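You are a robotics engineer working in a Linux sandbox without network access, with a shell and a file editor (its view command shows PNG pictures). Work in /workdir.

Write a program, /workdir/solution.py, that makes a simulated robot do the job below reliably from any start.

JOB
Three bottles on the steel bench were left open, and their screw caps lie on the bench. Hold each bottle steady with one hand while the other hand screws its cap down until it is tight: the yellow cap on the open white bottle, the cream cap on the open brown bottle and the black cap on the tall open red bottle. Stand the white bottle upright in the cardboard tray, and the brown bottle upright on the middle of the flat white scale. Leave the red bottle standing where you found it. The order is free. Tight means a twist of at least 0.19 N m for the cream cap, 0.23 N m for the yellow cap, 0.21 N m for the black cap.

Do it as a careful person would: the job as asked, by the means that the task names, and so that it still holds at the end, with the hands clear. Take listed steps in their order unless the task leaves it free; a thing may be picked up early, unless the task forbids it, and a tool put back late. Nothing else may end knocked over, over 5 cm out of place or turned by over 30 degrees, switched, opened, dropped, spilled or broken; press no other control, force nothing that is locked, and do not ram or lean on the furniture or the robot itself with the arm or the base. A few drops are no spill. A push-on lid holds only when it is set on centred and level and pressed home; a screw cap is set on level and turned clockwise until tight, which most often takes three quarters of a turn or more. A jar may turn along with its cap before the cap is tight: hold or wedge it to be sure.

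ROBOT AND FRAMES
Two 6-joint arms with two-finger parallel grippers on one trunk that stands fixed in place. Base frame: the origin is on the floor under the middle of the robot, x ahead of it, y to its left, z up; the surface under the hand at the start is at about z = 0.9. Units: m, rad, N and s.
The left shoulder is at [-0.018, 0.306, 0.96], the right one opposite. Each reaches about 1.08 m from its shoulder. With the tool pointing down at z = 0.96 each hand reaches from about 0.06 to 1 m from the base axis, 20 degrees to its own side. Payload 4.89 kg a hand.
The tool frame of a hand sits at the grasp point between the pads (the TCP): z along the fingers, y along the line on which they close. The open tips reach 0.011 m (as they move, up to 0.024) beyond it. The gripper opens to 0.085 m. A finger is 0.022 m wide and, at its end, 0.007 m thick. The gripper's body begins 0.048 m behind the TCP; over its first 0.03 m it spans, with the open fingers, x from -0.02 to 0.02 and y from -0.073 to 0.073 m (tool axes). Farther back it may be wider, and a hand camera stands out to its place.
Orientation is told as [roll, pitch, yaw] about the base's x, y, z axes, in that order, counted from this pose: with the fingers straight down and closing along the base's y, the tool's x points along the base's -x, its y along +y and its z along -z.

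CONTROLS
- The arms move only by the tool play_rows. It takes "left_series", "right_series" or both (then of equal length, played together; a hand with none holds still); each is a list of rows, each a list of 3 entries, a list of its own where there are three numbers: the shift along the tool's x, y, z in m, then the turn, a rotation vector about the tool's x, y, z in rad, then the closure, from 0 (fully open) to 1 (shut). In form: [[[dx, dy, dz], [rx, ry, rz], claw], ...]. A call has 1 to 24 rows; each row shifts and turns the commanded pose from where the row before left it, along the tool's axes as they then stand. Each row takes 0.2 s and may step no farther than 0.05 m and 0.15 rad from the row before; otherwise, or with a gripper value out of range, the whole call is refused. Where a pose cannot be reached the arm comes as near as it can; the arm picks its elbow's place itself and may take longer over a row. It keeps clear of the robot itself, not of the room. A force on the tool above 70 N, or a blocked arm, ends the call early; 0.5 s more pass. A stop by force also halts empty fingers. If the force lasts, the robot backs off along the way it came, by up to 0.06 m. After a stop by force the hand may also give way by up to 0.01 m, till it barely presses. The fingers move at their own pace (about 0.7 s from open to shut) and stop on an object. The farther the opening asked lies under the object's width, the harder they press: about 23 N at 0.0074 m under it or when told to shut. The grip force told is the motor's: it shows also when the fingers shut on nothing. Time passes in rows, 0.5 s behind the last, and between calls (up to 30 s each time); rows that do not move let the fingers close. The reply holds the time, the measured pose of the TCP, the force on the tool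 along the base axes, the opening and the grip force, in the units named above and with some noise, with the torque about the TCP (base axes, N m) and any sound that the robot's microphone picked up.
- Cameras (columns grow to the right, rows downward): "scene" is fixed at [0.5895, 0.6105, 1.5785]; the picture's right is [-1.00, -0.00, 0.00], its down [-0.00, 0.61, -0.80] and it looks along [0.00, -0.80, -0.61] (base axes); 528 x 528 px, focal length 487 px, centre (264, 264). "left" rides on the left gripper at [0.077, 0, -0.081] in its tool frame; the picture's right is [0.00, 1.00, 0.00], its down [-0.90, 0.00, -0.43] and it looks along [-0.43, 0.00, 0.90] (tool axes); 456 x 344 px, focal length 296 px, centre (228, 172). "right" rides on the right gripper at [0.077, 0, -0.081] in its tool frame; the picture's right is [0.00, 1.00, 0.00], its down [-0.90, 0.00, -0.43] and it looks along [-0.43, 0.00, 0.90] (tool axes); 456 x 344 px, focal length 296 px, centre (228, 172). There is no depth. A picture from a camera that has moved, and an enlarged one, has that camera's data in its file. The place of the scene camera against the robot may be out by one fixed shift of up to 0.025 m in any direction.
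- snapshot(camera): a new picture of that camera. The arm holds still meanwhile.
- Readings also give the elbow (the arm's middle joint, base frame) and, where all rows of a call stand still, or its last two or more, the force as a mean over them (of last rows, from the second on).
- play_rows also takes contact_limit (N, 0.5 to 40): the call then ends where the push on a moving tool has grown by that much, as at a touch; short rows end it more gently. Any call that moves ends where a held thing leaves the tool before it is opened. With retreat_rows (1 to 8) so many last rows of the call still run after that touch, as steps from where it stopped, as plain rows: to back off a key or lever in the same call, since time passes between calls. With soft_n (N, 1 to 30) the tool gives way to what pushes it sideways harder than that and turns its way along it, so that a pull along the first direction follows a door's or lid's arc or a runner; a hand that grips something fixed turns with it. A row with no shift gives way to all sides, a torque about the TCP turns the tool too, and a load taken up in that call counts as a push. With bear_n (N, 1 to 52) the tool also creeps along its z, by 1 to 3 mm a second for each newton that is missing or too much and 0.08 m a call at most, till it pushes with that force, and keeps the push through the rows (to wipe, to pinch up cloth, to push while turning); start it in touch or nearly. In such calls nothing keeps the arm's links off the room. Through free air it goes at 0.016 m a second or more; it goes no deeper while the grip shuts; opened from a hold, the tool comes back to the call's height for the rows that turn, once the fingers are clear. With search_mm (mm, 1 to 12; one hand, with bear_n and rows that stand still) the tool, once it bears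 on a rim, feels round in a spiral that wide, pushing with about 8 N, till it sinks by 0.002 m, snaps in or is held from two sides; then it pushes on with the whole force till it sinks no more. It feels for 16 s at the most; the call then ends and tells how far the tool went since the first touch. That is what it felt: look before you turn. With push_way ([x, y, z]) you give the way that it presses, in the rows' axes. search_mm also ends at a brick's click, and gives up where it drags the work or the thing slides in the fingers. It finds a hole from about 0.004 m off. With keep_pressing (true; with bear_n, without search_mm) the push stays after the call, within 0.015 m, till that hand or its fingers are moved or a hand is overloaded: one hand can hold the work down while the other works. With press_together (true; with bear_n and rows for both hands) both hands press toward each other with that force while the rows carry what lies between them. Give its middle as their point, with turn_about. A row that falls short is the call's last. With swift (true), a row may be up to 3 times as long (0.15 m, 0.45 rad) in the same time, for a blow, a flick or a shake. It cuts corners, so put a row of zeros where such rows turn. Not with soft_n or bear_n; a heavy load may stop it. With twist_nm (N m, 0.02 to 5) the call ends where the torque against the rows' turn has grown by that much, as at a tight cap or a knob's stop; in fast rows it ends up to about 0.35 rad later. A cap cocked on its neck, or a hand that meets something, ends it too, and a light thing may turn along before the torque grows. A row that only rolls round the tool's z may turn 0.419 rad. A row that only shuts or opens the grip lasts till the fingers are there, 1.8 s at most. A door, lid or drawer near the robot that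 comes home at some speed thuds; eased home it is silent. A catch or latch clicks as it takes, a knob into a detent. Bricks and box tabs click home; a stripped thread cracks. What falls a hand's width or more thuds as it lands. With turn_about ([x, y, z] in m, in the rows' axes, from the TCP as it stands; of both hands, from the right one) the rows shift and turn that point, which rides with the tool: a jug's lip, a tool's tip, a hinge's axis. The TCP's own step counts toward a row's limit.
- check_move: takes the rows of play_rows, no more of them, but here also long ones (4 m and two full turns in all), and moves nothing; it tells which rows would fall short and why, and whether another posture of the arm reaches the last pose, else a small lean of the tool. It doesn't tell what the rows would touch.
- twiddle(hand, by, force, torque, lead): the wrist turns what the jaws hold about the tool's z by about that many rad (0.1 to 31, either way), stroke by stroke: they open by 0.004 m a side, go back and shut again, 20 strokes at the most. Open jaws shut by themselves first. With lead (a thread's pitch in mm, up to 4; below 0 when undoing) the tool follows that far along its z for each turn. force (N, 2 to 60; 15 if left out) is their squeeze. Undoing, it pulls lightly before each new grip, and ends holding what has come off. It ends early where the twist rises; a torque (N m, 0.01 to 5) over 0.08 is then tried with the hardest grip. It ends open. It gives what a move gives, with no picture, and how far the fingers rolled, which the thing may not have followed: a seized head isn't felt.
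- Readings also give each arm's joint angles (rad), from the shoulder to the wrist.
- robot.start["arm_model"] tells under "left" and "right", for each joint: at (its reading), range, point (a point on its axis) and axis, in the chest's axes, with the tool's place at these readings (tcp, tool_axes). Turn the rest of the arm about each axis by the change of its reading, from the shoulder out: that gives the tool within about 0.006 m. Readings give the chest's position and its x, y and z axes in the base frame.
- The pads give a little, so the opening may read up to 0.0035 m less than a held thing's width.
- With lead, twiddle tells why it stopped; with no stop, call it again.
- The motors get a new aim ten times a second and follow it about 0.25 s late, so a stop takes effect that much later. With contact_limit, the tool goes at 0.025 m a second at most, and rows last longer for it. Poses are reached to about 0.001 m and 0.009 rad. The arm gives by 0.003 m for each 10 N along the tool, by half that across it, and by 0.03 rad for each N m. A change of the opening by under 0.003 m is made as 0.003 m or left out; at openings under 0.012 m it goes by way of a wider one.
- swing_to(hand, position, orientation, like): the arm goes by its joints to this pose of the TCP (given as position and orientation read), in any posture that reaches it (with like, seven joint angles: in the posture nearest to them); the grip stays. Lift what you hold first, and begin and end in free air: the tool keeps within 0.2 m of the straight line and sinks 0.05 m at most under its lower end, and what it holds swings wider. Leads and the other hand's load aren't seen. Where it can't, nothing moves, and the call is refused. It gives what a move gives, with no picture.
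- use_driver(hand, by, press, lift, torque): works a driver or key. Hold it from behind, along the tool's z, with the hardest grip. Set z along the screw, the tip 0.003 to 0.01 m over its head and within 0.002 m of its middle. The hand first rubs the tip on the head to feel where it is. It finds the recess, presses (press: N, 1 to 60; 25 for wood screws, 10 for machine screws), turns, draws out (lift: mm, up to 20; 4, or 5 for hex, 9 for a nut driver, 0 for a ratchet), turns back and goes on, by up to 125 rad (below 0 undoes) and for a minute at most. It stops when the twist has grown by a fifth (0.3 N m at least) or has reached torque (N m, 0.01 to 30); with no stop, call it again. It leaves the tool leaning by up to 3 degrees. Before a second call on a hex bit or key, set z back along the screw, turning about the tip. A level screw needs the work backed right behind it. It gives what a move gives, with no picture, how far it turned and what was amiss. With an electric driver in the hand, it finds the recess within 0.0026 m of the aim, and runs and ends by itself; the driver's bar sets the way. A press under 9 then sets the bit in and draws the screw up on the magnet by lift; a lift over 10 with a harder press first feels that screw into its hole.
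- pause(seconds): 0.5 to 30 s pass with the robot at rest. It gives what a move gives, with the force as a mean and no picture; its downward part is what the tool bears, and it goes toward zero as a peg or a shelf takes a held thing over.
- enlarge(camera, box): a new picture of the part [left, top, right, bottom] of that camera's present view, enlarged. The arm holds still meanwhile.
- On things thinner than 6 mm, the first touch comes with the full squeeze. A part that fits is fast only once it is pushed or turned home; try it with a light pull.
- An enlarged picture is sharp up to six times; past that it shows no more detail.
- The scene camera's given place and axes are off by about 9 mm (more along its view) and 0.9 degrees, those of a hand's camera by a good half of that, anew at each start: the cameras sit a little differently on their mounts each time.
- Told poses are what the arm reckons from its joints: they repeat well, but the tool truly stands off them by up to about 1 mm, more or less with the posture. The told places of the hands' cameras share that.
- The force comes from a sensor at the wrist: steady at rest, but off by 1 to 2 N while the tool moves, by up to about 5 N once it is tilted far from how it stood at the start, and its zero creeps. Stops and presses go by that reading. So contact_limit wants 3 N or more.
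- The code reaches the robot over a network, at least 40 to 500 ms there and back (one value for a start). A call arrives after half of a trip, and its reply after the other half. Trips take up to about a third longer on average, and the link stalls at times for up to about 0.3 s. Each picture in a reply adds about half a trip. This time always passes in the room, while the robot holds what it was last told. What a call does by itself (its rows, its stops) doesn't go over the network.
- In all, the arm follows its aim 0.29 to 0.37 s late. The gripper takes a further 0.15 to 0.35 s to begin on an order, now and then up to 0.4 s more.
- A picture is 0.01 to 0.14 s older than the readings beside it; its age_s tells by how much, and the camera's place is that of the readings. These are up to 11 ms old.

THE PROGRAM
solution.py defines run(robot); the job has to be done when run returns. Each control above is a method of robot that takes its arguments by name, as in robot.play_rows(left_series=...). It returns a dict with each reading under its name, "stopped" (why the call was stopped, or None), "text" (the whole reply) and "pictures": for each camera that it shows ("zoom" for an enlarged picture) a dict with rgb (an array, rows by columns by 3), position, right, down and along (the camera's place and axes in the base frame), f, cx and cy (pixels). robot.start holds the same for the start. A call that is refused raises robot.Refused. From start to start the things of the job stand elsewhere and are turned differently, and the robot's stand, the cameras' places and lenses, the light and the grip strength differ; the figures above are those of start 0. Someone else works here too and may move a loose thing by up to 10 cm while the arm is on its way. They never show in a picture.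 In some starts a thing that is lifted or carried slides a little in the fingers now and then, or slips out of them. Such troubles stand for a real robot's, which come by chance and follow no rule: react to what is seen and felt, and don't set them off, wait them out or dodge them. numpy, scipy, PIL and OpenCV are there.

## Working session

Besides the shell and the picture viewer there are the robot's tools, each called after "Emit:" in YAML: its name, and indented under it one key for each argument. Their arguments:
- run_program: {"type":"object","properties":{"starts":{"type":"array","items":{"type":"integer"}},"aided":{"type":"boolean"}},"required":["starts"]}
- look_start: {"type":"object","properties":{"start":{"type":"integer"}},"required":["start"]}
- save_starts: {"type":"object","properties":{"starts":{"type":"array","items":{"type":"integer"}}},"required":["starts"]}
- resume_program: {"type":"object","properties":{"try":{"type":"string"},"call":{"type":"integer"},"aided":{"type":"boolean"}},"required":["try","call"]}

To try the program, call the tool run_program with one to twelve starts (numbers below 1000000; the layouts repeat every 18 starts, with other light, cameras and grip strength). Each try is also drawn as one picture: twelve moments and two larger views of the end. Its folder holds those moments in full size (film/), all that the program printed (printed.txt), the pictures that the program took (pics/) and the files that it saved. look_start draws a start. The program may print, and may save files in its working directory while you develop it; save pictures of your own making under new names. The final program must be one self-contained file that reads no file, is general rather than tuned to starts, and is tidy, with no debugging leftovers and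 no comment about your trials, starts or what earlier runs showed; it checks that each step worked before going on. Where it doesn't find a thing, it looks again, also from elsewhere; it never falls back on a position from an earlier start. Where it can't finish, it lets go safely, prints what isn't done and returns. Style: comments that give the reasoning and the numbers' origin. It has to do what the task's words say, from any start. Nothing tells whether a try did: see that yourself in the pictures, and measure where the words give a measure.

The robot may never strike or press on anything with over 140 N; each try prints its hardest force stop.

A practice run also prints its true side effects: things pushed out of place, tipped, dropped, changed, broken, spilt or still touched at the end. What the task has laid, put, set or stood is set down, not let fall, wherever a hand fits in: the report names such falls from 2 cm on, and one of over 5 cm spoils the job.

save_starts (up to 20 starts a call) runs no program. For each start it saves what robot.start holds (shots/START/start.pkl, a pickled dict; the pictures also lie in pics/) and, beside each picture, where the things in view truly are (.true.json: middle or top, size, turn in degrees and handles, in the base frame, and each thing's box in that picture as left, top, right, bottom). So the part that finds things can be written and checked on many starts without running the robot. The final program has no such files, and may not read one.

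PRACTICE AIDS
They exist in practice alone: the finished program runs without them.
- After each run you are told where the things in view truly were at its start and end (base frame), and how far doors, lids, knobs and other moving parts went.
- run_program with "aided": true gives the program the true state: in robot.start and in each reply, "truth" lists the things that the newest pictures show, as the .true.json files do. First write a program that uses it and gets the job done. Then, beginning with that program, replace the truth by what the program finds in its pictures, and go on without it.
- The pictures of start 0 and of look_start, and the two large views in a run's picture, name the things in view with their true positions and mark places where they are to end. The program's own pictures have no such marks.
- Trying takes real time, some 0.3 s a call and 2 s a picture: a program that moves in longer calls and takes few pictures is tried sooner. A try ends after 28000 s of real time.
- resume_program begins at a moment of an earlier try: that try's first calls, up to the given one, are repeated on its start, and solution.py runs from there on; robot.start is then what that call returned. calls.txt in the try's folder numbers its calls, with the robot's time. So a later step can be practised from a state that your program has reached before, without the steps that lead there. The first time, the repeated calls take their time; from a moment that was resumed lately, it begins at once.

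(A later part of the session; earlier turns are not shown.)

```bash
cd /workdir; cat dev/p2_vision.py
```

```text
# rings: (height, half length, half width, corner radius) in mm; a list per convex part
SHAPES = {
    "white": [[(0, 28), (4, 31.7), (12, 34.4), (100, 34.2), (115, 27)],
              [(115, 26), (129, 33.2), (153, 32.5), (165, 25), (175, 14)], [(175, 13), (197, 12.7)]],
    "brown": [[(0, 28), (12, 34), (130, 33.5), (135, 32), (148, 28), (158, 21), (167, 13)], [(167, 12), (185, 12)]],
    "red": [[(0, 55, 24, 3), (25, 56, 29, 3.2), (179, 56, 29, 3), (194, 51.5, 28, 3), (220, 41, 24.5, 2.6), (238, 18)],
            [(238, 15), (266, 14.7)]],
    "yellow": [[(0, 15), (22, 15)]],
    "cream": [[(0, 15), (19, 15)]],
    "black": [[(0, 18.3), (28, 18.3)]],
    "tray": [[(0, 82.5, 120, 200), (55, 82.5, 120, 200)]],
    "scale": [[(13, 110, 85, 12), (18, 109, 85, 12)]],
}
# colour, then discs (height, radius) in mm that are all of that colour
PATCHES = {
    "white": ("pale", (110, 27), (145, 31), (170, 16)),
    "brown": ("brown", (115, 32), (145, 29), (175, 12)),
    "red": ("red", (150, 32), (190, 30), (225, 22)),
    "yellow": ("yellow", (18, 15)),
    "cream": ("pale", (16, 15)),
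    "black": ("black", (20, 18)),
    "tray": ("card", (30, 100)),
    "scale": ("pale", (18, 90)),
}
TURNED = ("red", "tray", "scale")
PAD_EDGES = np.array([[(11, 1.25, 7), (11, 1.25, -27.6)], [(11, 6.45, 7), (11, 6.45, -27.6)],
                      [(11, 1.25, 7), (11, 6.45, 7)], [(7.6, 1.25, -27.6), (7.6, 6.45, -27.6)]])

Sighting = namedtuple("Sighting", "place match seen points normals")
UNSEEN = Sighting(np.zeros(4), 0.0, 0.0, None, None)


def best_of(*sightings):
    return max(sightings, key=lambda sighting: sighting.match)


def ring(height, a, b=None, power=2):
    circle = heading((np.arange(48) + 0.5) * np.pi / 24).T
    flat = np.sign(circle) * np.abs(circle) ** (2 / power) * (a, b or a)
    return np.column_stack([flat, np.full(48, height)]) / 1000


def convex_parts(name, capped):
    parts = [np.vstack([ring(*sizes) for sizes in part]) for part in SHAPES[name]]
    if capped:
        cap = BOTTLES[name].cap
        parts.append(convex_parts(cap, False)[0] + [0, 0, BOTTLES[name].height + 0.004 - CAPS[cap].height])
    if name == "scale":
        parts[0] -= [PAN_SHIFT, 0, 0]
    return parts


def placed(points, place):
    cos, sin = heading(place[2])
    return points @ np.array([[cos, sin, 0], [-sin, cos, 0], [0, 0, 1]]) + [*place[:2], BENCH + place[3]]


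def ramp(value, zero, one):
    return np.clip((value - zero) / (one - zero), 0, 1)


class View:
    def __init__(self, picture, mount, balls):
        self.told = np.array(picture["position"]), np.array([picture[key] for key in ("right", "down", "along")])
        self.focal, self.centre = picture["f"], np.array([picture["cx"], picture["cy"]]) - 0.5
        self.size = np.array(picture["rgb"].shape[1::-1])
        self.aim(mount)
        self.balls = balls[np.linalg.norm(balls[:, :3] - self.eye, axis=1) > balls[:, 3] + 0.025]
        rgb = cv2.GaussianBlur(picture["rgb"].astype(np.float32), (0, 0), 0.8)
        self.edges = self.edge_map(rgb)
        self.colours = self.colour_maps(rgb)

    def aim(self, mount):
        position, axes = self.told
        self.eye = position + mount[:3] @ axes
        self.axes = Rotation.from_rotvec(mount[3:]).as_matrix() @ axes

    @staticmethod
    def edge_map(rgb):
        root = np.sqrt(rgb + 8)
        grey = root.mean(2, keepdims=True)
        layers = np.dstack([grey, 1.5 * cv2.GaussianBlur(root - grey, (0, 0), 0.7)])
        gx, gy = (cv2.Sobel(layers, cv2.CV_32F, dx, 1 - dx) for dx in (1, 0))
        xx, yy, xy = (gx * gx).sum(2), (gy * gy).sum(2), (gx * gy).sum(2)
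        strongest = cv2.dilate(xx + yy, np.ones((5, 5))) + 3 * np.median(xx + yy)
        return np.dstack([xx - yy, 2 * xy]) / strongest[..., None]

    @staticmethod
    def colour_maps(rgb):
        r, g, b = np.log(rgb + 8).transpose(2, 0, 1)
        red, yellow, light = r - g, g - b, (r + g + b) / 3
        around = np.log(cv2.medianBlur(np.exp(light).clip(0, 255).astype(np.uint8), 151).astype(np.float32))
        return {"yellow": ramp(yellow, 0.12, 0.3) * ramp(red / np.maximum(yellow, 0.1), 0.35, 0.22),
                "card": ramp(yellow, 0.12, 0.28) * ramp(np.abs(red / np.maximum(yellow, 0.1) - 0.55), 0.4, 0.27),
                "red": ramp(red - 2 * yellow, 0.12, 0.35) * ramp(red, 0.1, 0.25) * ramp(light, 3.3, 3.8),
                "brown": ramp(red - 0.7 * yellow, 0.03, 0.2) * ramp(light, 4.2, 3.8),
                "pale": ramp(np.maximum(red, yellow), 0.3, 0.2) * ramp(light, 4.5, 4.95),
                "black": ramp(light - around, 0.3, -0.2) * ramp(np.maximum(red, yellow / 2), 0.25, 0.12)}

    def project(self, points):
        local = (points - self.eye) @ self.axes.T
        return self.centre + self.focal * local[..., :2] / np.maximum(local[..., 2:], 0.01)

    def read(self, image, points):
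        return cv2.remap(image, self.project(points).astype(np.float32), None, cv2.INTER_LINEAR)

    def shows(self, points, solids):
        pixels = self.project(points)
        rays, centres = points - self.eye, self.balls[:, :3] - self.eye
        along = np.clip(rays @ centres.T / (rays ** 2).sum(1, keepdims=True), 0, 1)
        clear = np.linalg.norm(along[..., None] * rays[:, None] - centres, axis=2) > self.balls[:, 3]
        steps = points - np.linspace(0.02, 0.7, 14)[:, None, None] * rays
        low, high = steps.min((0, 1), initial=9), steps.max((0, 1), initial=-9)
        solids = [solid for solid in solids if np.linalg.norm(np.clip(solid[:2], low[:2], high[:2]) - solid[:2])
                  < np.hypot(*solid[3:5]) and BENCH + solid[6] > low[2]]
        return (((pixels > 2) & (pixels < self.size - 3)).all(1) & clear.all(1)
                & (distance(steps, solids) > -0.002).all(0))

    def outline(self, parts, place):
        parts = [placed(part, place) for part in parts]
        top = parts[-1][-48:]
        if self.eye[2] > top[0, 2] + 0.05:
            parts.append(top)
        hulls = [ConvexHull(self.project(part)) for part in parts]
        spacing = max(hull.area for hull in hulls) / 100
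        points, normals = [], []
        for part, hull in zip(parts, hulls):
            corners = np.append(hull.vertices, hull.vertices[0])
            sides = np.diff(hull.points[corners], axis=0)
            run = np.append(0, np.cumsum(np.linalg.norm(sides, axis=1)))
            marks = np.arange(spacing / 2, run[-1], spacing)
            spots = np.column_stack([np.interp(marks, run, part[corners, k]) for k in range(3)])
            pixels = self.project(spots)
            outer = np.ones(len(marks), bool)
            for other in hulls:
                if other is not hull and part is not top:
                    outer &= (pixels @ other.equations[:, :2].T + other.equations[:, 2]).max(1) > 0.3
            points.append(spots[outer])
            normals.append(np.arctan2(-sides[:, 0], sides[:, 1])[np.searchsorted(run, marks) - 1][outer])
        return np.vstack(points), np.concatenate(normals)

    def match(self, edges, points, normals, shifts):
        x, y, depth = (np.float32(self.axes @ (points - self.eye).T)[:, None]
                       + np.float32(self.axes @ shifts.T)[:, :, None])
        scale, centre = np.float32(self.focal) / np.maximum(depth, 0.01), np.float32(self.centre)
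        under = cv2.remap(edges, centre[0] + x * scale, centre[1] + y * scale, cv2.INTER_LINEAR)
        return under.reshape(len(shifts), -1) @ np.float32(heading(2 * normals).T.ravel())

    def pad_offset(self, pose, axes, width, earlier):
        lines = np.array([[(x, side * (width / 2 + y), z) for x, y, z in line]
                          for line in PAD_EDGES / 1000 for side in (-1, 1)]) @ axes.T + pose[:3]
        points = np.linspace(lines[:, 0], lines[:, 1], 10)[1:-1].reshape(-1, 3)
        runs = np.diff(self.project(lines), axis=1)[:, 0]
        normals = np.tile(np.arctan2(-runs[:, 0], runs[:, 1]), 8)
        offset, edges = np.zeros(3), self.edges + earlier.edges
        for count, step in ((24, 0.0006), (5, 0.00015)):
            ticks = np.arange(-count, count + 1) * step
            offsets = offset + np.stack(np.meshgrid(ticks, ticks, 2 * ticks), -1)
            match = np.array([self.match(edges, points, normals, -sheet.reshape(-1, 3) @ self.axes)
                              for sheet in offsets])
            offset = offsets.reshape(-1, 3)[match.argmax()]
        return offset

    def candidates(self, name, centre, reach, solids):
        colour, *discs = PATCHES[name]
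        cell = 0.003 if name in CAPS else 0.006
        ticks = np.arange(-reach - 0.1, reach + 0.1, cell)
        grid = np.stack(np.meshgrid(centre[0] + ticks, centre[1] + ticks, [BENCH + centre[3]]), -1)[:, :, 0]
        score = 0
        for height, radius in np.array(discs) / 1000:
            plan = self.read(self.colours[colour], grid + [0, 0, height])
            span = int(1.6 * radius / cell) + 1
            out = np.hypot(*np.mgrid[-span:span + 1, -span:span + 1]) * cell / radius
            inner, outer = out < 0.9, (out > 1.25) & (out < 1.6)
            score += cv2.filter2D(plan, -1, inner / inner.sum() - 0.5 * outer / outer.sum()) / len(discs)
        wanted = (score > 0.15) & (np.linalg.norm(grid[..., :2] - centre[:2], axis=2) <= reach)
        if name in CAPS and wanted.any():
            rim = self.project(grid[wanted][:, None] + ring(*SHAPES[name][0][-1])[::3])
            runs = np.roll(rim, 1, 1) - np.roll(rim, -1, 1)
            normals = 2 * np.arctan2(-runs[..., 0], runs[..., 1])
            edges = np.vstack([cv2.remap(self.edges, rows.astype(np.float32), None, cv2.INTER_LINEAR)
                               for rows in np.array_split(rim, 1 + len(rim) // 30000)])
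            score[wanted] = (edges[..., 0] * np.cos(normals) + edges[..., 1] * np.sin(normals)).mean(1)
        score[~wanted] = 0
        peaks = (score == ndimage.maximum_filter(score, 9)) & (score > 0.1)
        spots = grid[peaks][np.argsort(-score[peaks])]
        return spots[self.shows(spots + [0, 0, discs[0][0] / 1000], solids), :2]

    def fit(self, name, parts, place, solids, reach, yaws):
        pixel = np.linalg.norm(placed(parts[-1], place).mean(0) - self.eye) / self.focal
        for half, step, turns in ((max(reach, 6 * pixel), 1.5 * pixel, yaws - place[2]),
                                  (4 * pixel, 0.7 * pixel, np.radians(np.arange(-4, 5))),
                                  (0.6 * pixel, 0.15 * pixel, np.radians((-0.5, 0, 0.5)))):
            ticks = np.arange(-round(half / step), round(half / step) + 1) * step
            shifts = np.stack(np.meshgrid(ticks, ticks, [0.0]), -1).reshape(-1, 3)
            best = None
            for turn in turns if name in TURNED else [0.0]:
                trial = place + [0, 0, turn, 0]
                points, normals = self.outline(parts, trial)
                seen = self.shows(points, solids)
                if seen.mean() < 0.3:
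                    continue
                points, normals = points[seen], normals[seen]
                match = self.match(self.edges, points, normals, shifts) / (len(seen) * np.sqrt(seen.mean()))
                shift = shifts[match.argmax()]
                if best is None or match.max() > best.match:
                    best = Sighting(trial + [*shift, 0], match.max(), seen.mean(), points + shift, normals)
            if best is None:
                return None
            place = best.place
        return best

    def filled(self, name, place, solids):
        colour, *discs = PATCHES[name]
        points = placed(np.vstack([ring(height, share * radius)[::4] for height, radius in discs
                                   for share in (0.3, 0.7)]), place)
        seen = self.shows(points, solids)
        return self.read(self.colours[colour], points[None])[0] @ seen / (seen.sum() + 1)


def turned_mount(looks, mount):
    pads = np.array([0, 0.029, 0.092])
    marks = [view.project(sighting.points) for view, sighting in looks]

    def turned(guess):
        turn = np.append(guess[:2], 0)
        return np.append(pads - Rotation.from_rotvec(-turn).apply(pads - mount[:3]), turn)

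    def misfit(guess):
        errors = []
        for (view, sighting), pixels in zip(looks, marks):
            view.aim(turned(guess))
            off = view.project(sighting.points + [*(guess[2:] - sighting.place[:2]), 0]) - pixels
            errors.append((off * heading(sighting.normals).T).sum(1))
        return np.concatenate(errors)

    solved = optimize.least_squares(misfit, [0, 0, *looks[0][1].place[:2]], x_scale=0.01).x
    return turned(solved), solved[2:]
```

```bash
cd /workdir; cat dev/p3_motion.py; cat dev/p3b_eyes.py
```

```text
class Setback(Exception):
    """A step did not work out, so the job has to look again and plan anew."""


def sample(path, step, turn):
    poses = [np.asarray(path[0], float)]
    for a, b in itertools.pairwise(np.asarray(path, float)):
        count = max(np.linalg.norm(b[:3] - a[:3]) / step, np.linalg.norm(b[3:] - a[3:]) / turn, 1)
        poses.extend(np.linspace(a, b, int(np.ceil(count)) + 1)[1:])
    return np.array(poses)


def shifted(pose, up=0.0, back=0.0):
    return pose + [*(-back * heading(pose[3])), up, 0, 0]


NO_LOAD = np.zeros((0, 4))


class Hand:
    def __init__(self, name, start):
        self.name = name
        self.linkage = Linkage(start["arm_model"][name], np.array(start["chest position"]))
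        self.side = np.sign(self.linkage.base[1])
        self.claw = 0.0
        self.holds, self.load = None, NO_LOAD
        self.cap_lean = 0.0
        self.mount = np.zeros(6)
        self.calibrated = False
        self.read(start)

    def read(self, reply):
        position = np.array(reply[f"{self.name}_position"])
        self.axes = Rotation.from_euler("xyz", reply[f"{self.name}_orientation"]).as_matrix() @ FINGERS_DOWN
        _, y, z = self.axes.T
        pan = self.linkage.pan((position - self.linkage.tool * z)[:2])[0]
        yaw = pan + wrap(np.arctan2(-y[0], y[1]) - pan)
        self.pose = np.array([*position, yaw, np.arctan2(z[:2] @ heading(yaw), -z[2])])
        self.width = reply[f"{self.name}_gripper_width"]
        self.twist = reply[f"{self.name}_moment"][2]

    def take(self, name, load=NO_LOAD):
        self.holds, self.load = name, load

    def shape(self):
        return np.vstack([hand_balls(self.width), self.load])

    def balls(self):
        return self.linkage.balls(self.pose, self.shape())

    def facing(self, xy):
        return float(self.linkage.pan(xy[:2])[0])


class Rig:
    TIGHTEST = 0.005
    ROOMY = 0.045

    def __init__(self, robot):
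        self.robot = robot
        self.hands = [Hand(name, robot.start) for name in ("left", "right")]
        self.places = {}
        self.turned = {}
        self.fence = []

    def other(self, hand):
        return self.hands[1 - self.hands.index(hand)]

    def call(self, control, **options):
        try:
            reply = getattr(self.robot, control)(**options)
        except self.robot.Refused as refusal:
            raise Setback(f"{control} was refused: {refusal}") from refusal
        if "left_position" in reply:
            for hand in self.hands:
                hand.read(reply)
        return reply

    def play(self, hand, rows, **options):
        for first in range(0, len(rows), 24):
            reply = self.call("play_rows", **{f"{hand.name}_series": rows[first:first + 24]}, **options)
            if reply["stopped"]:
                break
        return reply["stopped"]

    @staticmethod
    def rows(hand, poses):
        axes = frames(poses)
        axes[0] = hand.axes
        return [[(a.T @ (q[:3] - p[:3])).tolist(), Rotation.from_matrix(a.T @ b).as_rotvec().tolist(), hand.claw]
                for p, q, a, b in zip(poses, poses[1:], axes, axes[1:])]

    def reaches(self, hand, path):
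        step = 0.1
        while len(poses := sample([hand.pose, *path], step, 3 * step)) > 25:
            step *= 1.2
        reply = self.call("check_move", **{f"{hand.name}_series": self.rows(hand, poses)})
        return "fall short" not in reply["text"]

    def move(self, hand, *path, step=0.04, turn=0.14, **options):
        poses = sample([hand.pose, *path], step, turn)
        rows = self.rows(hand, poses)
        stopped = self.play(hand, rows, **options)
        miss = np.abs(hand.pose - poses[-1])
        if not options and (miss[:3].max() > 0.006 or miss[3:].max() > 0.05):
            raise Setback(f"the {hand.name} hand fell short ({stopped})")
        return stopped

    def settle(self, hand, pose):
        for _ in range(3):
            self.move(hand, pose, step=0.02)
            if np.linalg.norm((hand.pose - pose) * (1, 1, 1, 0, 0.1)) < 0.0007:
                break

    def jaws(self, hand, width):
        hand.claw = float(np.clip(1 - width / OPEN, 0, 1))
        self.play(hand, [[[0, 0, 0], [0, 0, 0], hand.claw]])

    def standing(self):
        taken = [hand.holds for hand in self.hands] + [BOTTLES[name].cap for name in self.turned]
        return [*BOTTLES, "tray", "scale", *(cap for cap in CAPS if cap not in taken)]

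    def solids(self, ignore=()):
        return [solid for name in self.standing() if name in self.places and name not in ignore
                for solid in prisms(name, self.places[name])]

    def room(self, hand, poses, shape=None, ignore=(), partner=None):
        shape = hand.shape() if shape is None else shape
        poses = np.asarray(poses, float)
        centres, radii, slack = hand.linkage.balls(poses.reshape(-1, 5), shape)
        gaps = distance(centres, self.solids(ignore) + self.fence) - radii
        bulky = ARM + BULKY
        gaps[:, :bulky] = np.minimum(gaps, centres[..., 2] - radii - BENCH + 0.012)[:, :bulky]
        if partner is None:
            partner = self.other(hand).balls()
        if len(partner):
            for ball, radius in zip(partner[0][0], partner[1]):
                gaps = np.minimum(gaps, cdist(centres.reshape(-1, 3), [ball]).reshape(gaps.shape) - radii - radius)
        own = np.linalg.norm(centres[:, FOREARM, None] - centres[:, None, ARM:bulky], axis=-1)
        own = (own - radii[FOREARM, None] - radii[ARM:bulky]).min((1, 2))
        return np.minimum.reduce([gaps.min(1), 2 * slack, 3 * (own - 0.021)]).reshape(poses.shape[:-1])

    def fence_in(self):
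        xy = np.array([place[:2] for place in self.places.values()])
        (near, right), (far, left) = xy.min(0), xy.max(0)
        blocks = [(x, y, 0.0, 1.0, 1.0, 0.0, 2.0) for x, y in (
            (far + 1.09, 0.0), (near + 1.13, left + 1.27), (near + 1.13, right - 1.35))]
        self.fence = [max(blocks[0], self.fence[0]), *self.fence[1:]] if self.fence else blocks

    def cost(self, hand, path, **options):
        poses = sample(path, 0.025, 0.15)
        room = self.room(hand, poses, **options)
        if room.min() < min(self.TIGHTEST, room[0] - 0.001):
            return np.inf
        steps = np.linalg.norm(np.diff(poses, axis=0) * (1, 1, 1, 0.15, 0.15), axis=1)
        return float(steps @ (1 + 40 * np.maximum(0, 1 - room[1:] / self.ROOMY) ** 2))

    def way(self, hand, goal, then=()):
        start, goal = hand.pose, np.asarray(goal, float)
        paths = [[start, goal]]
        for high, inward in itertools.product((0.0, 1.17, 1.23, 1.29, 1.36), (0.0, 0.15, 0.3)):
            first, last = start.copy(), goal.copy()
            first[2] = last[2] = max(high, start[2], goal[2])
            ends = [np.append(p[:2] + inward * (hand.linkage.base[:2] - p[:2]), p[2:]) for p in (first, last)]
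            middle = (ends[0] + ends[1]) / 2
            paths += [[start, *ends, goal], [start, first, middle, last, goal],
                      [start, first, ends[1], goal], [start, ends[0], last, goal]]
        costs = np.array([self.cost(hand, path) for path in paths])
        for index in np.unique(costs.round(3), return_index=True)[1][:5]:
            if costs[index] < np.inf and self.reaches(hand, [*paths[index][1:], *then]):
                return paths[index][1:]
        return None

    def travel(self, hand, goal):
        path = self.way(hand, goal)
        if path is None:
            raise Setback(f"the {hand.name} hand has no clear way")
        self.move(hand, *path)

    def park(self, hand):
        rest = np.array([0.38, hand.side * 0.42, 1.3, 0.0, 0.0])
        if np.abs(hand.pose - rest).max() > 0.02:
            self.travel(hand, rest)


SURE = {"white": 0.45, "brown": 0.36, "red": 0.45, "tray": 0.47, "scale": 0.47,
        "yellow": 0.5, "cream": 0.48, "black": 0.4}
FAINT = 0.72
WORKPLACE, WORKPLACE_RADIUS = np.array([0.72, 0.0, 0.0, 0.0]), 0.62
VANTAGES = ((0.58, 0.22, -0.12, 0.0), (0.36, 0.22, 0.0, 0.0), (0.5, 0.02, -0.6, 0.15),
            (0.45, 0.38, -0.5, 0.3), (0.45, 0.3, 0.4, 0.1))
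HOVER = 0.075


class Eyes(Rig):
    def __init__(self, robot):
        super().__init__(robot)
        self.unseen = set()

    def view(self, hand, picture=None):
        picture = picture or self.call("snapshot", camera=hand.name)["pictures"][hand.name]
        arms = [np.column_stack([centres[0], radii]) for centres, radii, _ in map(Hand.balls, self.hands)]
        return View(picture, hand.mount, np.vstack(arms))

    def sight(self, poses, point, ignore):
        eyes = poses[:, :3] + frames(poses) @ CAMERA
        return distance(np.linspace(eyes, np.broadcast_to(point, eyes.shape), 8), self.solids(ignore)).min(0)

    def footing(self, name, xy):
        for base, height in (("tray", TRAY_FLOOR), ("scale", SCALE_TOP)):
            if name not in ("tray", "scale") and base in self.places and outside(base, self.places[base], xy) < 0:
                return height
        return 0.0

    def fit(self, view, name, xy, reach, yaws):
        solids = self.solids([name])
        place = np.array([*xy, yaws.mean(), self.footing(name, xy)])
        sighting = view.fit(name, convex_parts(name, name in self.turned), place, solids, reach, yaws)
        return sighting if sighting and view.filled(name, sighting.place, solids) > 0.2 else UNSEEN

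    def refit(self, view, name):
        place = self.places[name]
        return self.fit(view, name, place[:2], 0.012, place[2] + np.radians((-8, -4, 0, 4, 8)))

    def find(self, view, name, centre, reach):
        spots = view.candidates(name, centre, reach, self.solids([name]))[:4]
        yaws = np.radians(np.arange(-86.25, 90, 7.5))
        return best_of(UNSEEN, *(self.fit(view, name, xy, 0.0 if name in CAPS else 0.04, yaws) for xy in spots))

    def go_to_look(self, hand, pose):
        try:
            self.travel(hand, pose)
        except Setback:
            self.park(self.other(hand))
            self.travel(hand, pose)

    def view_from(self, hand, vantage):
        x, y, yaw, lean = vantage
        with contextlib.suppress(Setback):
            self.go_to_look(hand, np.array([x, hand.side * y, 1.34, hand.side * yaw, lean]))
        return self.view(hand)

    def first_views(self):
        views = [self.view(hand, self.robot.start["pictures"][hand.name]) for hand in self.hands]
        for hand, earlier in zip(self.hands, views[:]):
            views.append(self.view_from(hand, VANTAGES[0]))
            hand.mount[:3] = views[-1].pad_offset(hand.pose, hand.axes, hand.width, earlier)
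            for view in (earlier, views[-1]):
                view.aim(hand.mount)
        return views

    def survey(self, views=None):
        best = {}
        for vantage in VANTAGES:
            views = views or [self.view_from(hand, vantage) for hand in self.hands]
            for name, view in itertools.product(self.standing(), views):
                sighting = self.find(view, name, WORKPLACE, WORKPLACE_RADIUS)
                if sighting.match > best.get(name, SURE[name]):
                    best[name], self.places[name] = sighting.match, sighting.place
            self.unseen, views = set(self.standing()) - set(best), None
            if not self.unseen:
                break
        if self.places:
            self.fence_in()

    def notice(self, view, targets):
        farthest = 0.0
        for name in sorted(self.places.keys() & self.standing(), key=list(SURE).index):
            place, sighting = self.places[name], self.refit(view, name)
            if sighting.match < SURE[name] * (1 if name in targets else FAINT):
                sighting = best_of(sighting, self.find(view, name, place, 0.13))
            if name in targets and sighting.match < FAINT * SURE[name]:
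                raise Setback(f"{TITLES[name]} is not where it was")
            shift = np.linalg.norm(sighting.place[:2] - place[:2])
            if name in targets or (shift > 0.025 and sighting.match > SURE[name] and sighting.seen > 0.7):
                self.places[name], farthest = sighting.place, max(farthest, shift)
                self.unseen.discard(name)
        self.fence_in()
        return farthest

    def look(self, hand, *targets):
        return self.notice(self.view(hand), targets)

    def watch(self, *targets):
        xy = self.places[targets[0]][:2]
        hands = sorted(self.hands, key=lambda hand: np.linalg.norm(xy - hand.linkage.base[:2]))
        for aside, hand in itertools.product((0.0, 0.5, -0.5), hands):
            way = xy - hand.linkage.base[:2]
            bearing, off = np.arctan2(way[1], way[0]) + aside, max(0.15, np.linalg.norm(way) - 0.62)
            lean = max(0.0, np.arctan2(off + 0.07, 0.5) - 0.45)
            with contextlib.suppress(Setback):
                self.go_to_look(hand, np.array([*(xy - off * heading(bearing)), 1.33, bearing, lean]))
                self.look(hand, *targets)
                return
        raise Setback(f"{' and '.join(TITLES[name] for name in targets)} cannot be made out")

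    def hovering(self, hand, name, turns):
        top = mouth(name, self.places[name])
        poses = np.array([[*top[:2], top[2] + HOVER, hand.facing(top) + turn, 0] for turn in turns])
        return poses, np.minimum(self.room(hand, poses), self.sight(poses, top, [name])).clip(max=0.03)

    def calibrate(self, hand, name):
        for _ in range(0 if hand.calibrated else 3):
            turns = np.linspace(-1.0, 1.0, 9)
            sides = [self.hovering(hand, name, turns + side * np.pi / 2) for side in (-1, 1)]
            index = (np.minimum(sides[0][1], sides[1][1]) - 0.003 * np.abs(turns)).argmax()
            looks = []
            for poses, _ in sides:
                self.travel(hand, poses[index])
                view = self.view(hand)
                if self.notice(view, [name]) > 0.014:
                    break
                looks.append((view, self.refit(view, name)))
            if len(looks) == 2:
                hand.mount, self.places[name][:2] = turned_mount(looks, hand.mount)
                hand.calibrated = True
                return
```

```bash
cd /workdir; sed -n 1,260p dev/p4_job.py
```

```text
CAP_BELOW = 0.0275


def hold_pose(name, place, yaw, lean):
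    behind = BOTTLES[name].half[0] + 0.005 - (0.048 * np.sin(lean) - 0.02 * np.cos(lean))
    height = 0.135 if name == "red" else 0.09
    return np.array([*(place[:2] - behind * heading(yaw)), BENCH + place[3] + height, yaw, lean])


def pinch_pose(xy, z, yaw, lean):
    pose = np.array([*xy[:2], z + 0.01 * np.sin(lean), yaw, lean])
    pose[:3] -= 0.0185 * frames(pose)[:, 2]
    return pose


def cap_pose(place, yaw, lean=0.0):
    return pinch_pose(place, BENCH + place[3] + 0.009, yaw, lean)


def withdrawn(pose, by):
    return pose - [*(by * frames(pose)[:, 2]), 0, 0]


def stand_off(pose):
    return shifted(pose, up=0.01, back=0.075) if pose[4] > 0.8 else withdrawn(pose, 0.06)


def load_balls(name, place, pose):
    if name in CAPS:
        balls = np.array([[0, 0, CAPS[name].height / 2, CAPS[name].radius]])
    else:
        a, b = BOTTLES[name].half
        along = {-(a - b), a - b}
        balls = [(u, 0, h, b) for u in along for h in np.arange(b, BOTTLES[name].height - b, 0.03)]
        balls += [(u + (b - 0.008) * np.cos(t), (b - 0.008) * np.sin(t), 0.008, 0.008)
                  for u in along for t in np.arange(8) * np.pi / 4]
        balls = np.array(balls)
    return np.column_stack([(placed(balls[:, :3], place) - pose[:3]) @ frames(pose), balls[:, 3]])


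Grip = namedtuple("Grip", "height lean width")


def grip_pose(grip, place, yaw):
    z = BENCH + place[3] + grip.height
    if grip.width > 0.05:
        return np.array([*(place[:2] - 0.003 * heading(yaw)), z, yaw, grip.lean])
    return pinch_pose(place, z, yaw, grip.lean)


class Job(Eyes):
    def __init__(self, robot):
        super().__init__(robot)
        self.tight = set()
        self.home = None
        self.random = np.random.default_rng(0)

    def let_go(self, hand):
        hand.take(None)
        self.jaws(hand, min(OPEN, hand.width + 0.02))
        self.move(hand, stand_off(hand.pose), step=0.02)

    # ---- caps on the bench

    def cap_grips(self, hand, cap, place, lean):
        yaws = hand.facing(place) + np.radians(np.arange(-150, 151, 10))
        grips = np.array([cap_pose(place, yaw, lean) for yaw in yaws])
        ways = np.array([[withdrawn(grip, by) for by in (0, 0.03, 0.06, 0.09, 0.15)] for grip in grips])
        room = self.room(hand, ways, hand_balls(2 * CAPS[cap].radius + 0.02), [cap]).min(1)
        sight = self.sight(ways[:, 2], [*place[:2], BENCH + place[3] + CAPS[cap].height], [cap])
        score = np.minimum(np.minimum(room, sight), 0.03) - 0.002 * np.abs(yaws)
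        best = score.argmax()
        return grips[best], min(room[best], sight[best])

    def cap_lean(self, hand, cap):
        leans = np.radians((0, 20, 30, 40))
        rooms = [self.cap_grips(hand, cap, self.places[cap], lean)[1] for lean in leans]
        return 0.0 if rooms[0] >= 0.012 else leans[np.minimum(rooms, 0.02).argmax()]

    def pick_cap(self, hand, cap):
        diameter = 2 * CAPS[cap].radius
        self.jaws(hand, diameter + 0.02)
        for _ in range(5):
            grip, room = self.cap_grips(hand, cap, self.places[cap], self.cap_lean(hand, cap))
            if room < self.TIGHTEST:
                raise Setback(f"there is no room to take the {cap} cap")
            self.travel(hand, withdrawn(grip, 0.06))
            if self.look(hand, cap) < 0.005:
                break
        else:
            raise Setback(f"the {cap} cap is not seen twice in one place")
        grip = cap_pose(self.places[cap], *grip[3:])
        self.settle(hand, withdrawn(grip, 0.035))
        if self.move(hand, grip, step=0.005, contact_limit=8):
            raise Setback(f"the fingers met something beside the {cap} cap")
        self.jaws(hand, 0)
        if abs(hand.width - diameter) > 0.003:
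            raise Setback(f"the fingers did not close on the {cap} cap")
        hand.take(cap, load_balls(cap, self.places[cap], grip))
        return grip

    def check_cap(self, hand):
        if hand.holds and abs(hand.width - 2 * CAPS[hand.holds].radius) > 0.003:
            raise Setback(f"the {hand.holds} cap has left the fingers")

    def free_spot(self, hand, cap):
        hull = ConvexHull([place[:2] for place in self.places.values()]).equations
        here = self.places[cap] * (1, 1, 1, 0)
        for reach in (0.0, 0.04, 0.06, 0.08, 0.11, 0.14):
            spots = [here + [*(reach * heading(way)), 0, 0] for way in np.radians(np.arange(0, 360, 22.5))]
            spots = [spot for spot in spots if (hull[:, :2] @ spot[:2] + hull[:, 2]).max() < 0.035]
            rooms = [self.cap_grips(hand, cap, spot, 0.0)[1] for spot in spots]
            if spots and max(rooms) > 0.02:
                return spots[int(np.argmax(rooms))]
        raise Setback(f"there is no free spot for the {cap} cap")

    def put_cap(self, hand):
        cap, lean = hand.holds, hand.cap_lean
        spot = self.free_spot(hand, cap)
        down = self.cap_grips(hand, cap, spot, lean)[0]
        self.travel(hand, shifted(down, up=0.015))
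        self.move(hand, shifted(down, up=-0.002), step=0.003, contact_limit=4)
        self.places[cap] = spot
        self.let_go(hand)

    def fetch_cap(self, hand, cap):
        for _ in range(3):
            grip = self.pick_cap(hand, cap)
            hand.cap_lean = grip[4]
            self.move(hand, shifted(grip, up=0.012 if hand.cap_lean else 0.05), step=0.02)
            self.check_cap(hand)
            if not hand.cap_lean:
                return
            self.put_cap(hand)
        raise Setback(f"the {cap} cap cannot be taken from straight above")

    # ---- holding and screwing

    def hold_options(self, name, place, capper):
        holder = self.other(capper)
        if name == "red":
            yaws = holder.facing(place) + wrap(place[2] + np.array([0, np.pi]) - holder.facing(place))
        else:
            yaws = holder.facing(place) + np.radians(np.arange(-70, 71, 10))
        top = mouth(name, place)
        over = np.array([[*top[:2], top[2] + up, capper.facing(place), 0] for up in (0.01, HOVER)])
        cap = BOTTLES[name].cap
        reach = self.room(capper, over, hand_balls(0.03), [name, cap], ()).min()
        holds = np.array([hold_pose(name, place, yaw, lean) for yaw in yaws for lean in np.radians((65, 57))])
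        ways = np.array([[shifted(pose, up, back) for up, back in ((0, 0), (0, 0.035), (0, 0.07), (0.08, 0.07))]
                         for pose in holds])
        room = self.room(holder, ways, hand_balls(OPEN), [name, cap],
                         capper.linkage.balls(over[0], hand_balls(0.03))).min(1)
        score = np.minimum(room, 0.04) - 0.004 * np.abs(holds[:, 3] - holder.facing(place) / 2) + 0.02 * holds[:, 4]
        best = score.argmax()
        return min(room[best], reach), holds[best, 3:]

    def plan_hold(self, name, place):
        options = [(self.hold_options(name, place, capper)[0], capper) for capper in self.hands]
        return max(options, key=lambda option: min(option[0], 0.025)
                   - 0.001 * np.linalg.norm(place[:2] - option[1].linkage.base[:2]))

    def bring_in_reach(self, name):
        here = self.places[name]
        turns = np.radians((0, -20, 20, -40, 40, -65, 65)) if name == "red" else (0.0,)
        shifts = [reach * heading(way) for reach in (0.04, 0.08, 0.13, 0.2)
                  for way in np.radians(np.arange(90, 271, 30))] + [np.zeros(2)]
        nearest = min(place[0] for place in self.places.values())
        for shift, turn in sorted(itertools.product(shifts, turns),
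                                  key=lambda change: np.linalg.norm(change[0]) + 0.05 * abs(change[1])):
            spot = np.array([*(here[:2] + shift), here[2] + turn, 0.0])
            if spot[0] > nearest and self.plan_hold(name, spot)[0] >= 0.025 and self.plan_carry(name, spot):
                if name == "red" and self.home is None:
                    self.home = here
                return self.carry(name, spot)
        raise Setback(f"there is no place where both hands reach the {name} bottle")

    def hold(self, capper, name):
        holder = self.other(capper)
        self.jaws(holder, OPEN)
        for _ in range(5):
            if self.hold_options(name, self.places[name], capper)[0] < 0.008:
                raise Setback(f"the {name} bottle now stands out of reach")
            turns = np.radians(np.arange(-60, 61, 15))
            poses, room = self.hovering(capper, name, turns)
            self.travel(capper, poses[(room - 0.003 * np.abs(turns)).argmax()])
            self.check_cap(capper)
            if self.look(capper, name) > 0.01:
                continue
            turn = self.hold_options(name, self.places[name], capper)[1]
            self.travel(holder, shifted(hold_pose(name, self.places[name], *turn), back=0.07))
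            if self.look(capper, name) < 0.005:
                break
        else:
            raise Setback(f"the {name} bottle is not seen twice in one place")
        self.move(holder, hold_pose(name, self.places[name], *turn), step=0.015)
        self.jaws(holder, 0)
        if abs(holder.width - 2 * BOTTLES[name].half[1]) > 0.006:
            raise Setback(f"the fingers did not close on the {name} bottle")
        holder.take(name)

    def stroke_range(self, capper, name):
        top = mouth(name, self.places[name])
        yaws = capper.facing(top) + np.linspace(-2.8, 2.8, 57)
        poses = np.array([[*top[:2], top[2] + 0.004 - CAPS[BOTTLES[name].cap].height + CAP_BELOW, yaw, 0]
                          for yaw in yaws])
        room = self.room(capper, poses, hand_balls(0.045), [name, BOTTLES[name].cap])
        for least in (0.015, 0.008, 0.003):
            runs, count = ndimage.label(room > least)
            if count:
                free = yaws[runs == 1 + np.bincount(runs)[1:].argmax()]
                if free[-1] - free[0] > 1.2:
                    return free[-1], free[0]
        raise Setback(f"there is no room to turn the hand over the {name} bottle")

    def seat(self, capper, name, yaw):
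        cap = CAPS[BOTTLES[name].cap]
        top = mouth(name, self.places[name])
        self.move(capper, np.array([*top[:2], top[2] + HOVER, yaw, 0]))
        self.check_cap(capper)
        self.look(capper, name)
        rim = np.array([*self.places[name][:2], top[2] + CAP_BELOW, yaw, 0])
        if name in self.turned:
            self.jaws(capper, 2 * cap.radius + 0.014)
            self.move(capper, shifted(rim, up=0.006 - cap.height), step=0.01)
            return
        self.settle(capper, shifted(rim, up=0.012))
        self.move(capper, shifted(rim, up=0.003 - cap.height), step=0.002, contact_limit=4)
        for options in ({}, {"search_mm": 6}):
            if capper.pose[2] > rim[2] - 0.005:
                self.play(capper, [[[0, 0, 0], [0, 0, 0], 1.0]] * 4, bear_n=8, **options)
        self.check_cap(capper)
        if capper.pose[2] > rim[2] - 0.005:
            raise Setback(f"the cap did not go over the neck of the {name} bottle")
        capper.take(None)
        self.turned[name] = 0.0

    def regrip(self, capper, name, centre, yaw):
        diameter = 2 * CAPS[BOTTLES[name].cap].radius
        self.jaws(capper, diameter + 0.014)
        self.move(capper, np.array([*centre, capper.pose[2], yaw, 0]))
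        zero = capper.twist
        self.jaws(capper, 0)
        if abs(capper.width - diameter) > 0.003:
            raise Setback(f"the fingers did not close on the cap of the {name} bottle")
        return zero

    def screw(self, capper, name, first, last):
        tight, centre = CAPS[BOTTLES[name].cap].tight, capper.pose[:2]
        stroke = first - last - 0.6
        count = int(np.ceil(stroke / 0.2))
        while self.turned[name] < 16:
            zero, twist = self.regrip(capper, name, centre, first), 0.0
            if self.play(capper, [[[0, 0, 0], [0, 0, stroke / count], 1.0]] * count, bear_n=5, twist_nm=0.1):
                for _ in range(8):
                    self.play(capper, [[[0, 0, 0], [0, 0, 0.05], 1.0]])
                    twist = max(twist, capper.twist - zero)
                    if twist >= tight + 0.07:
```

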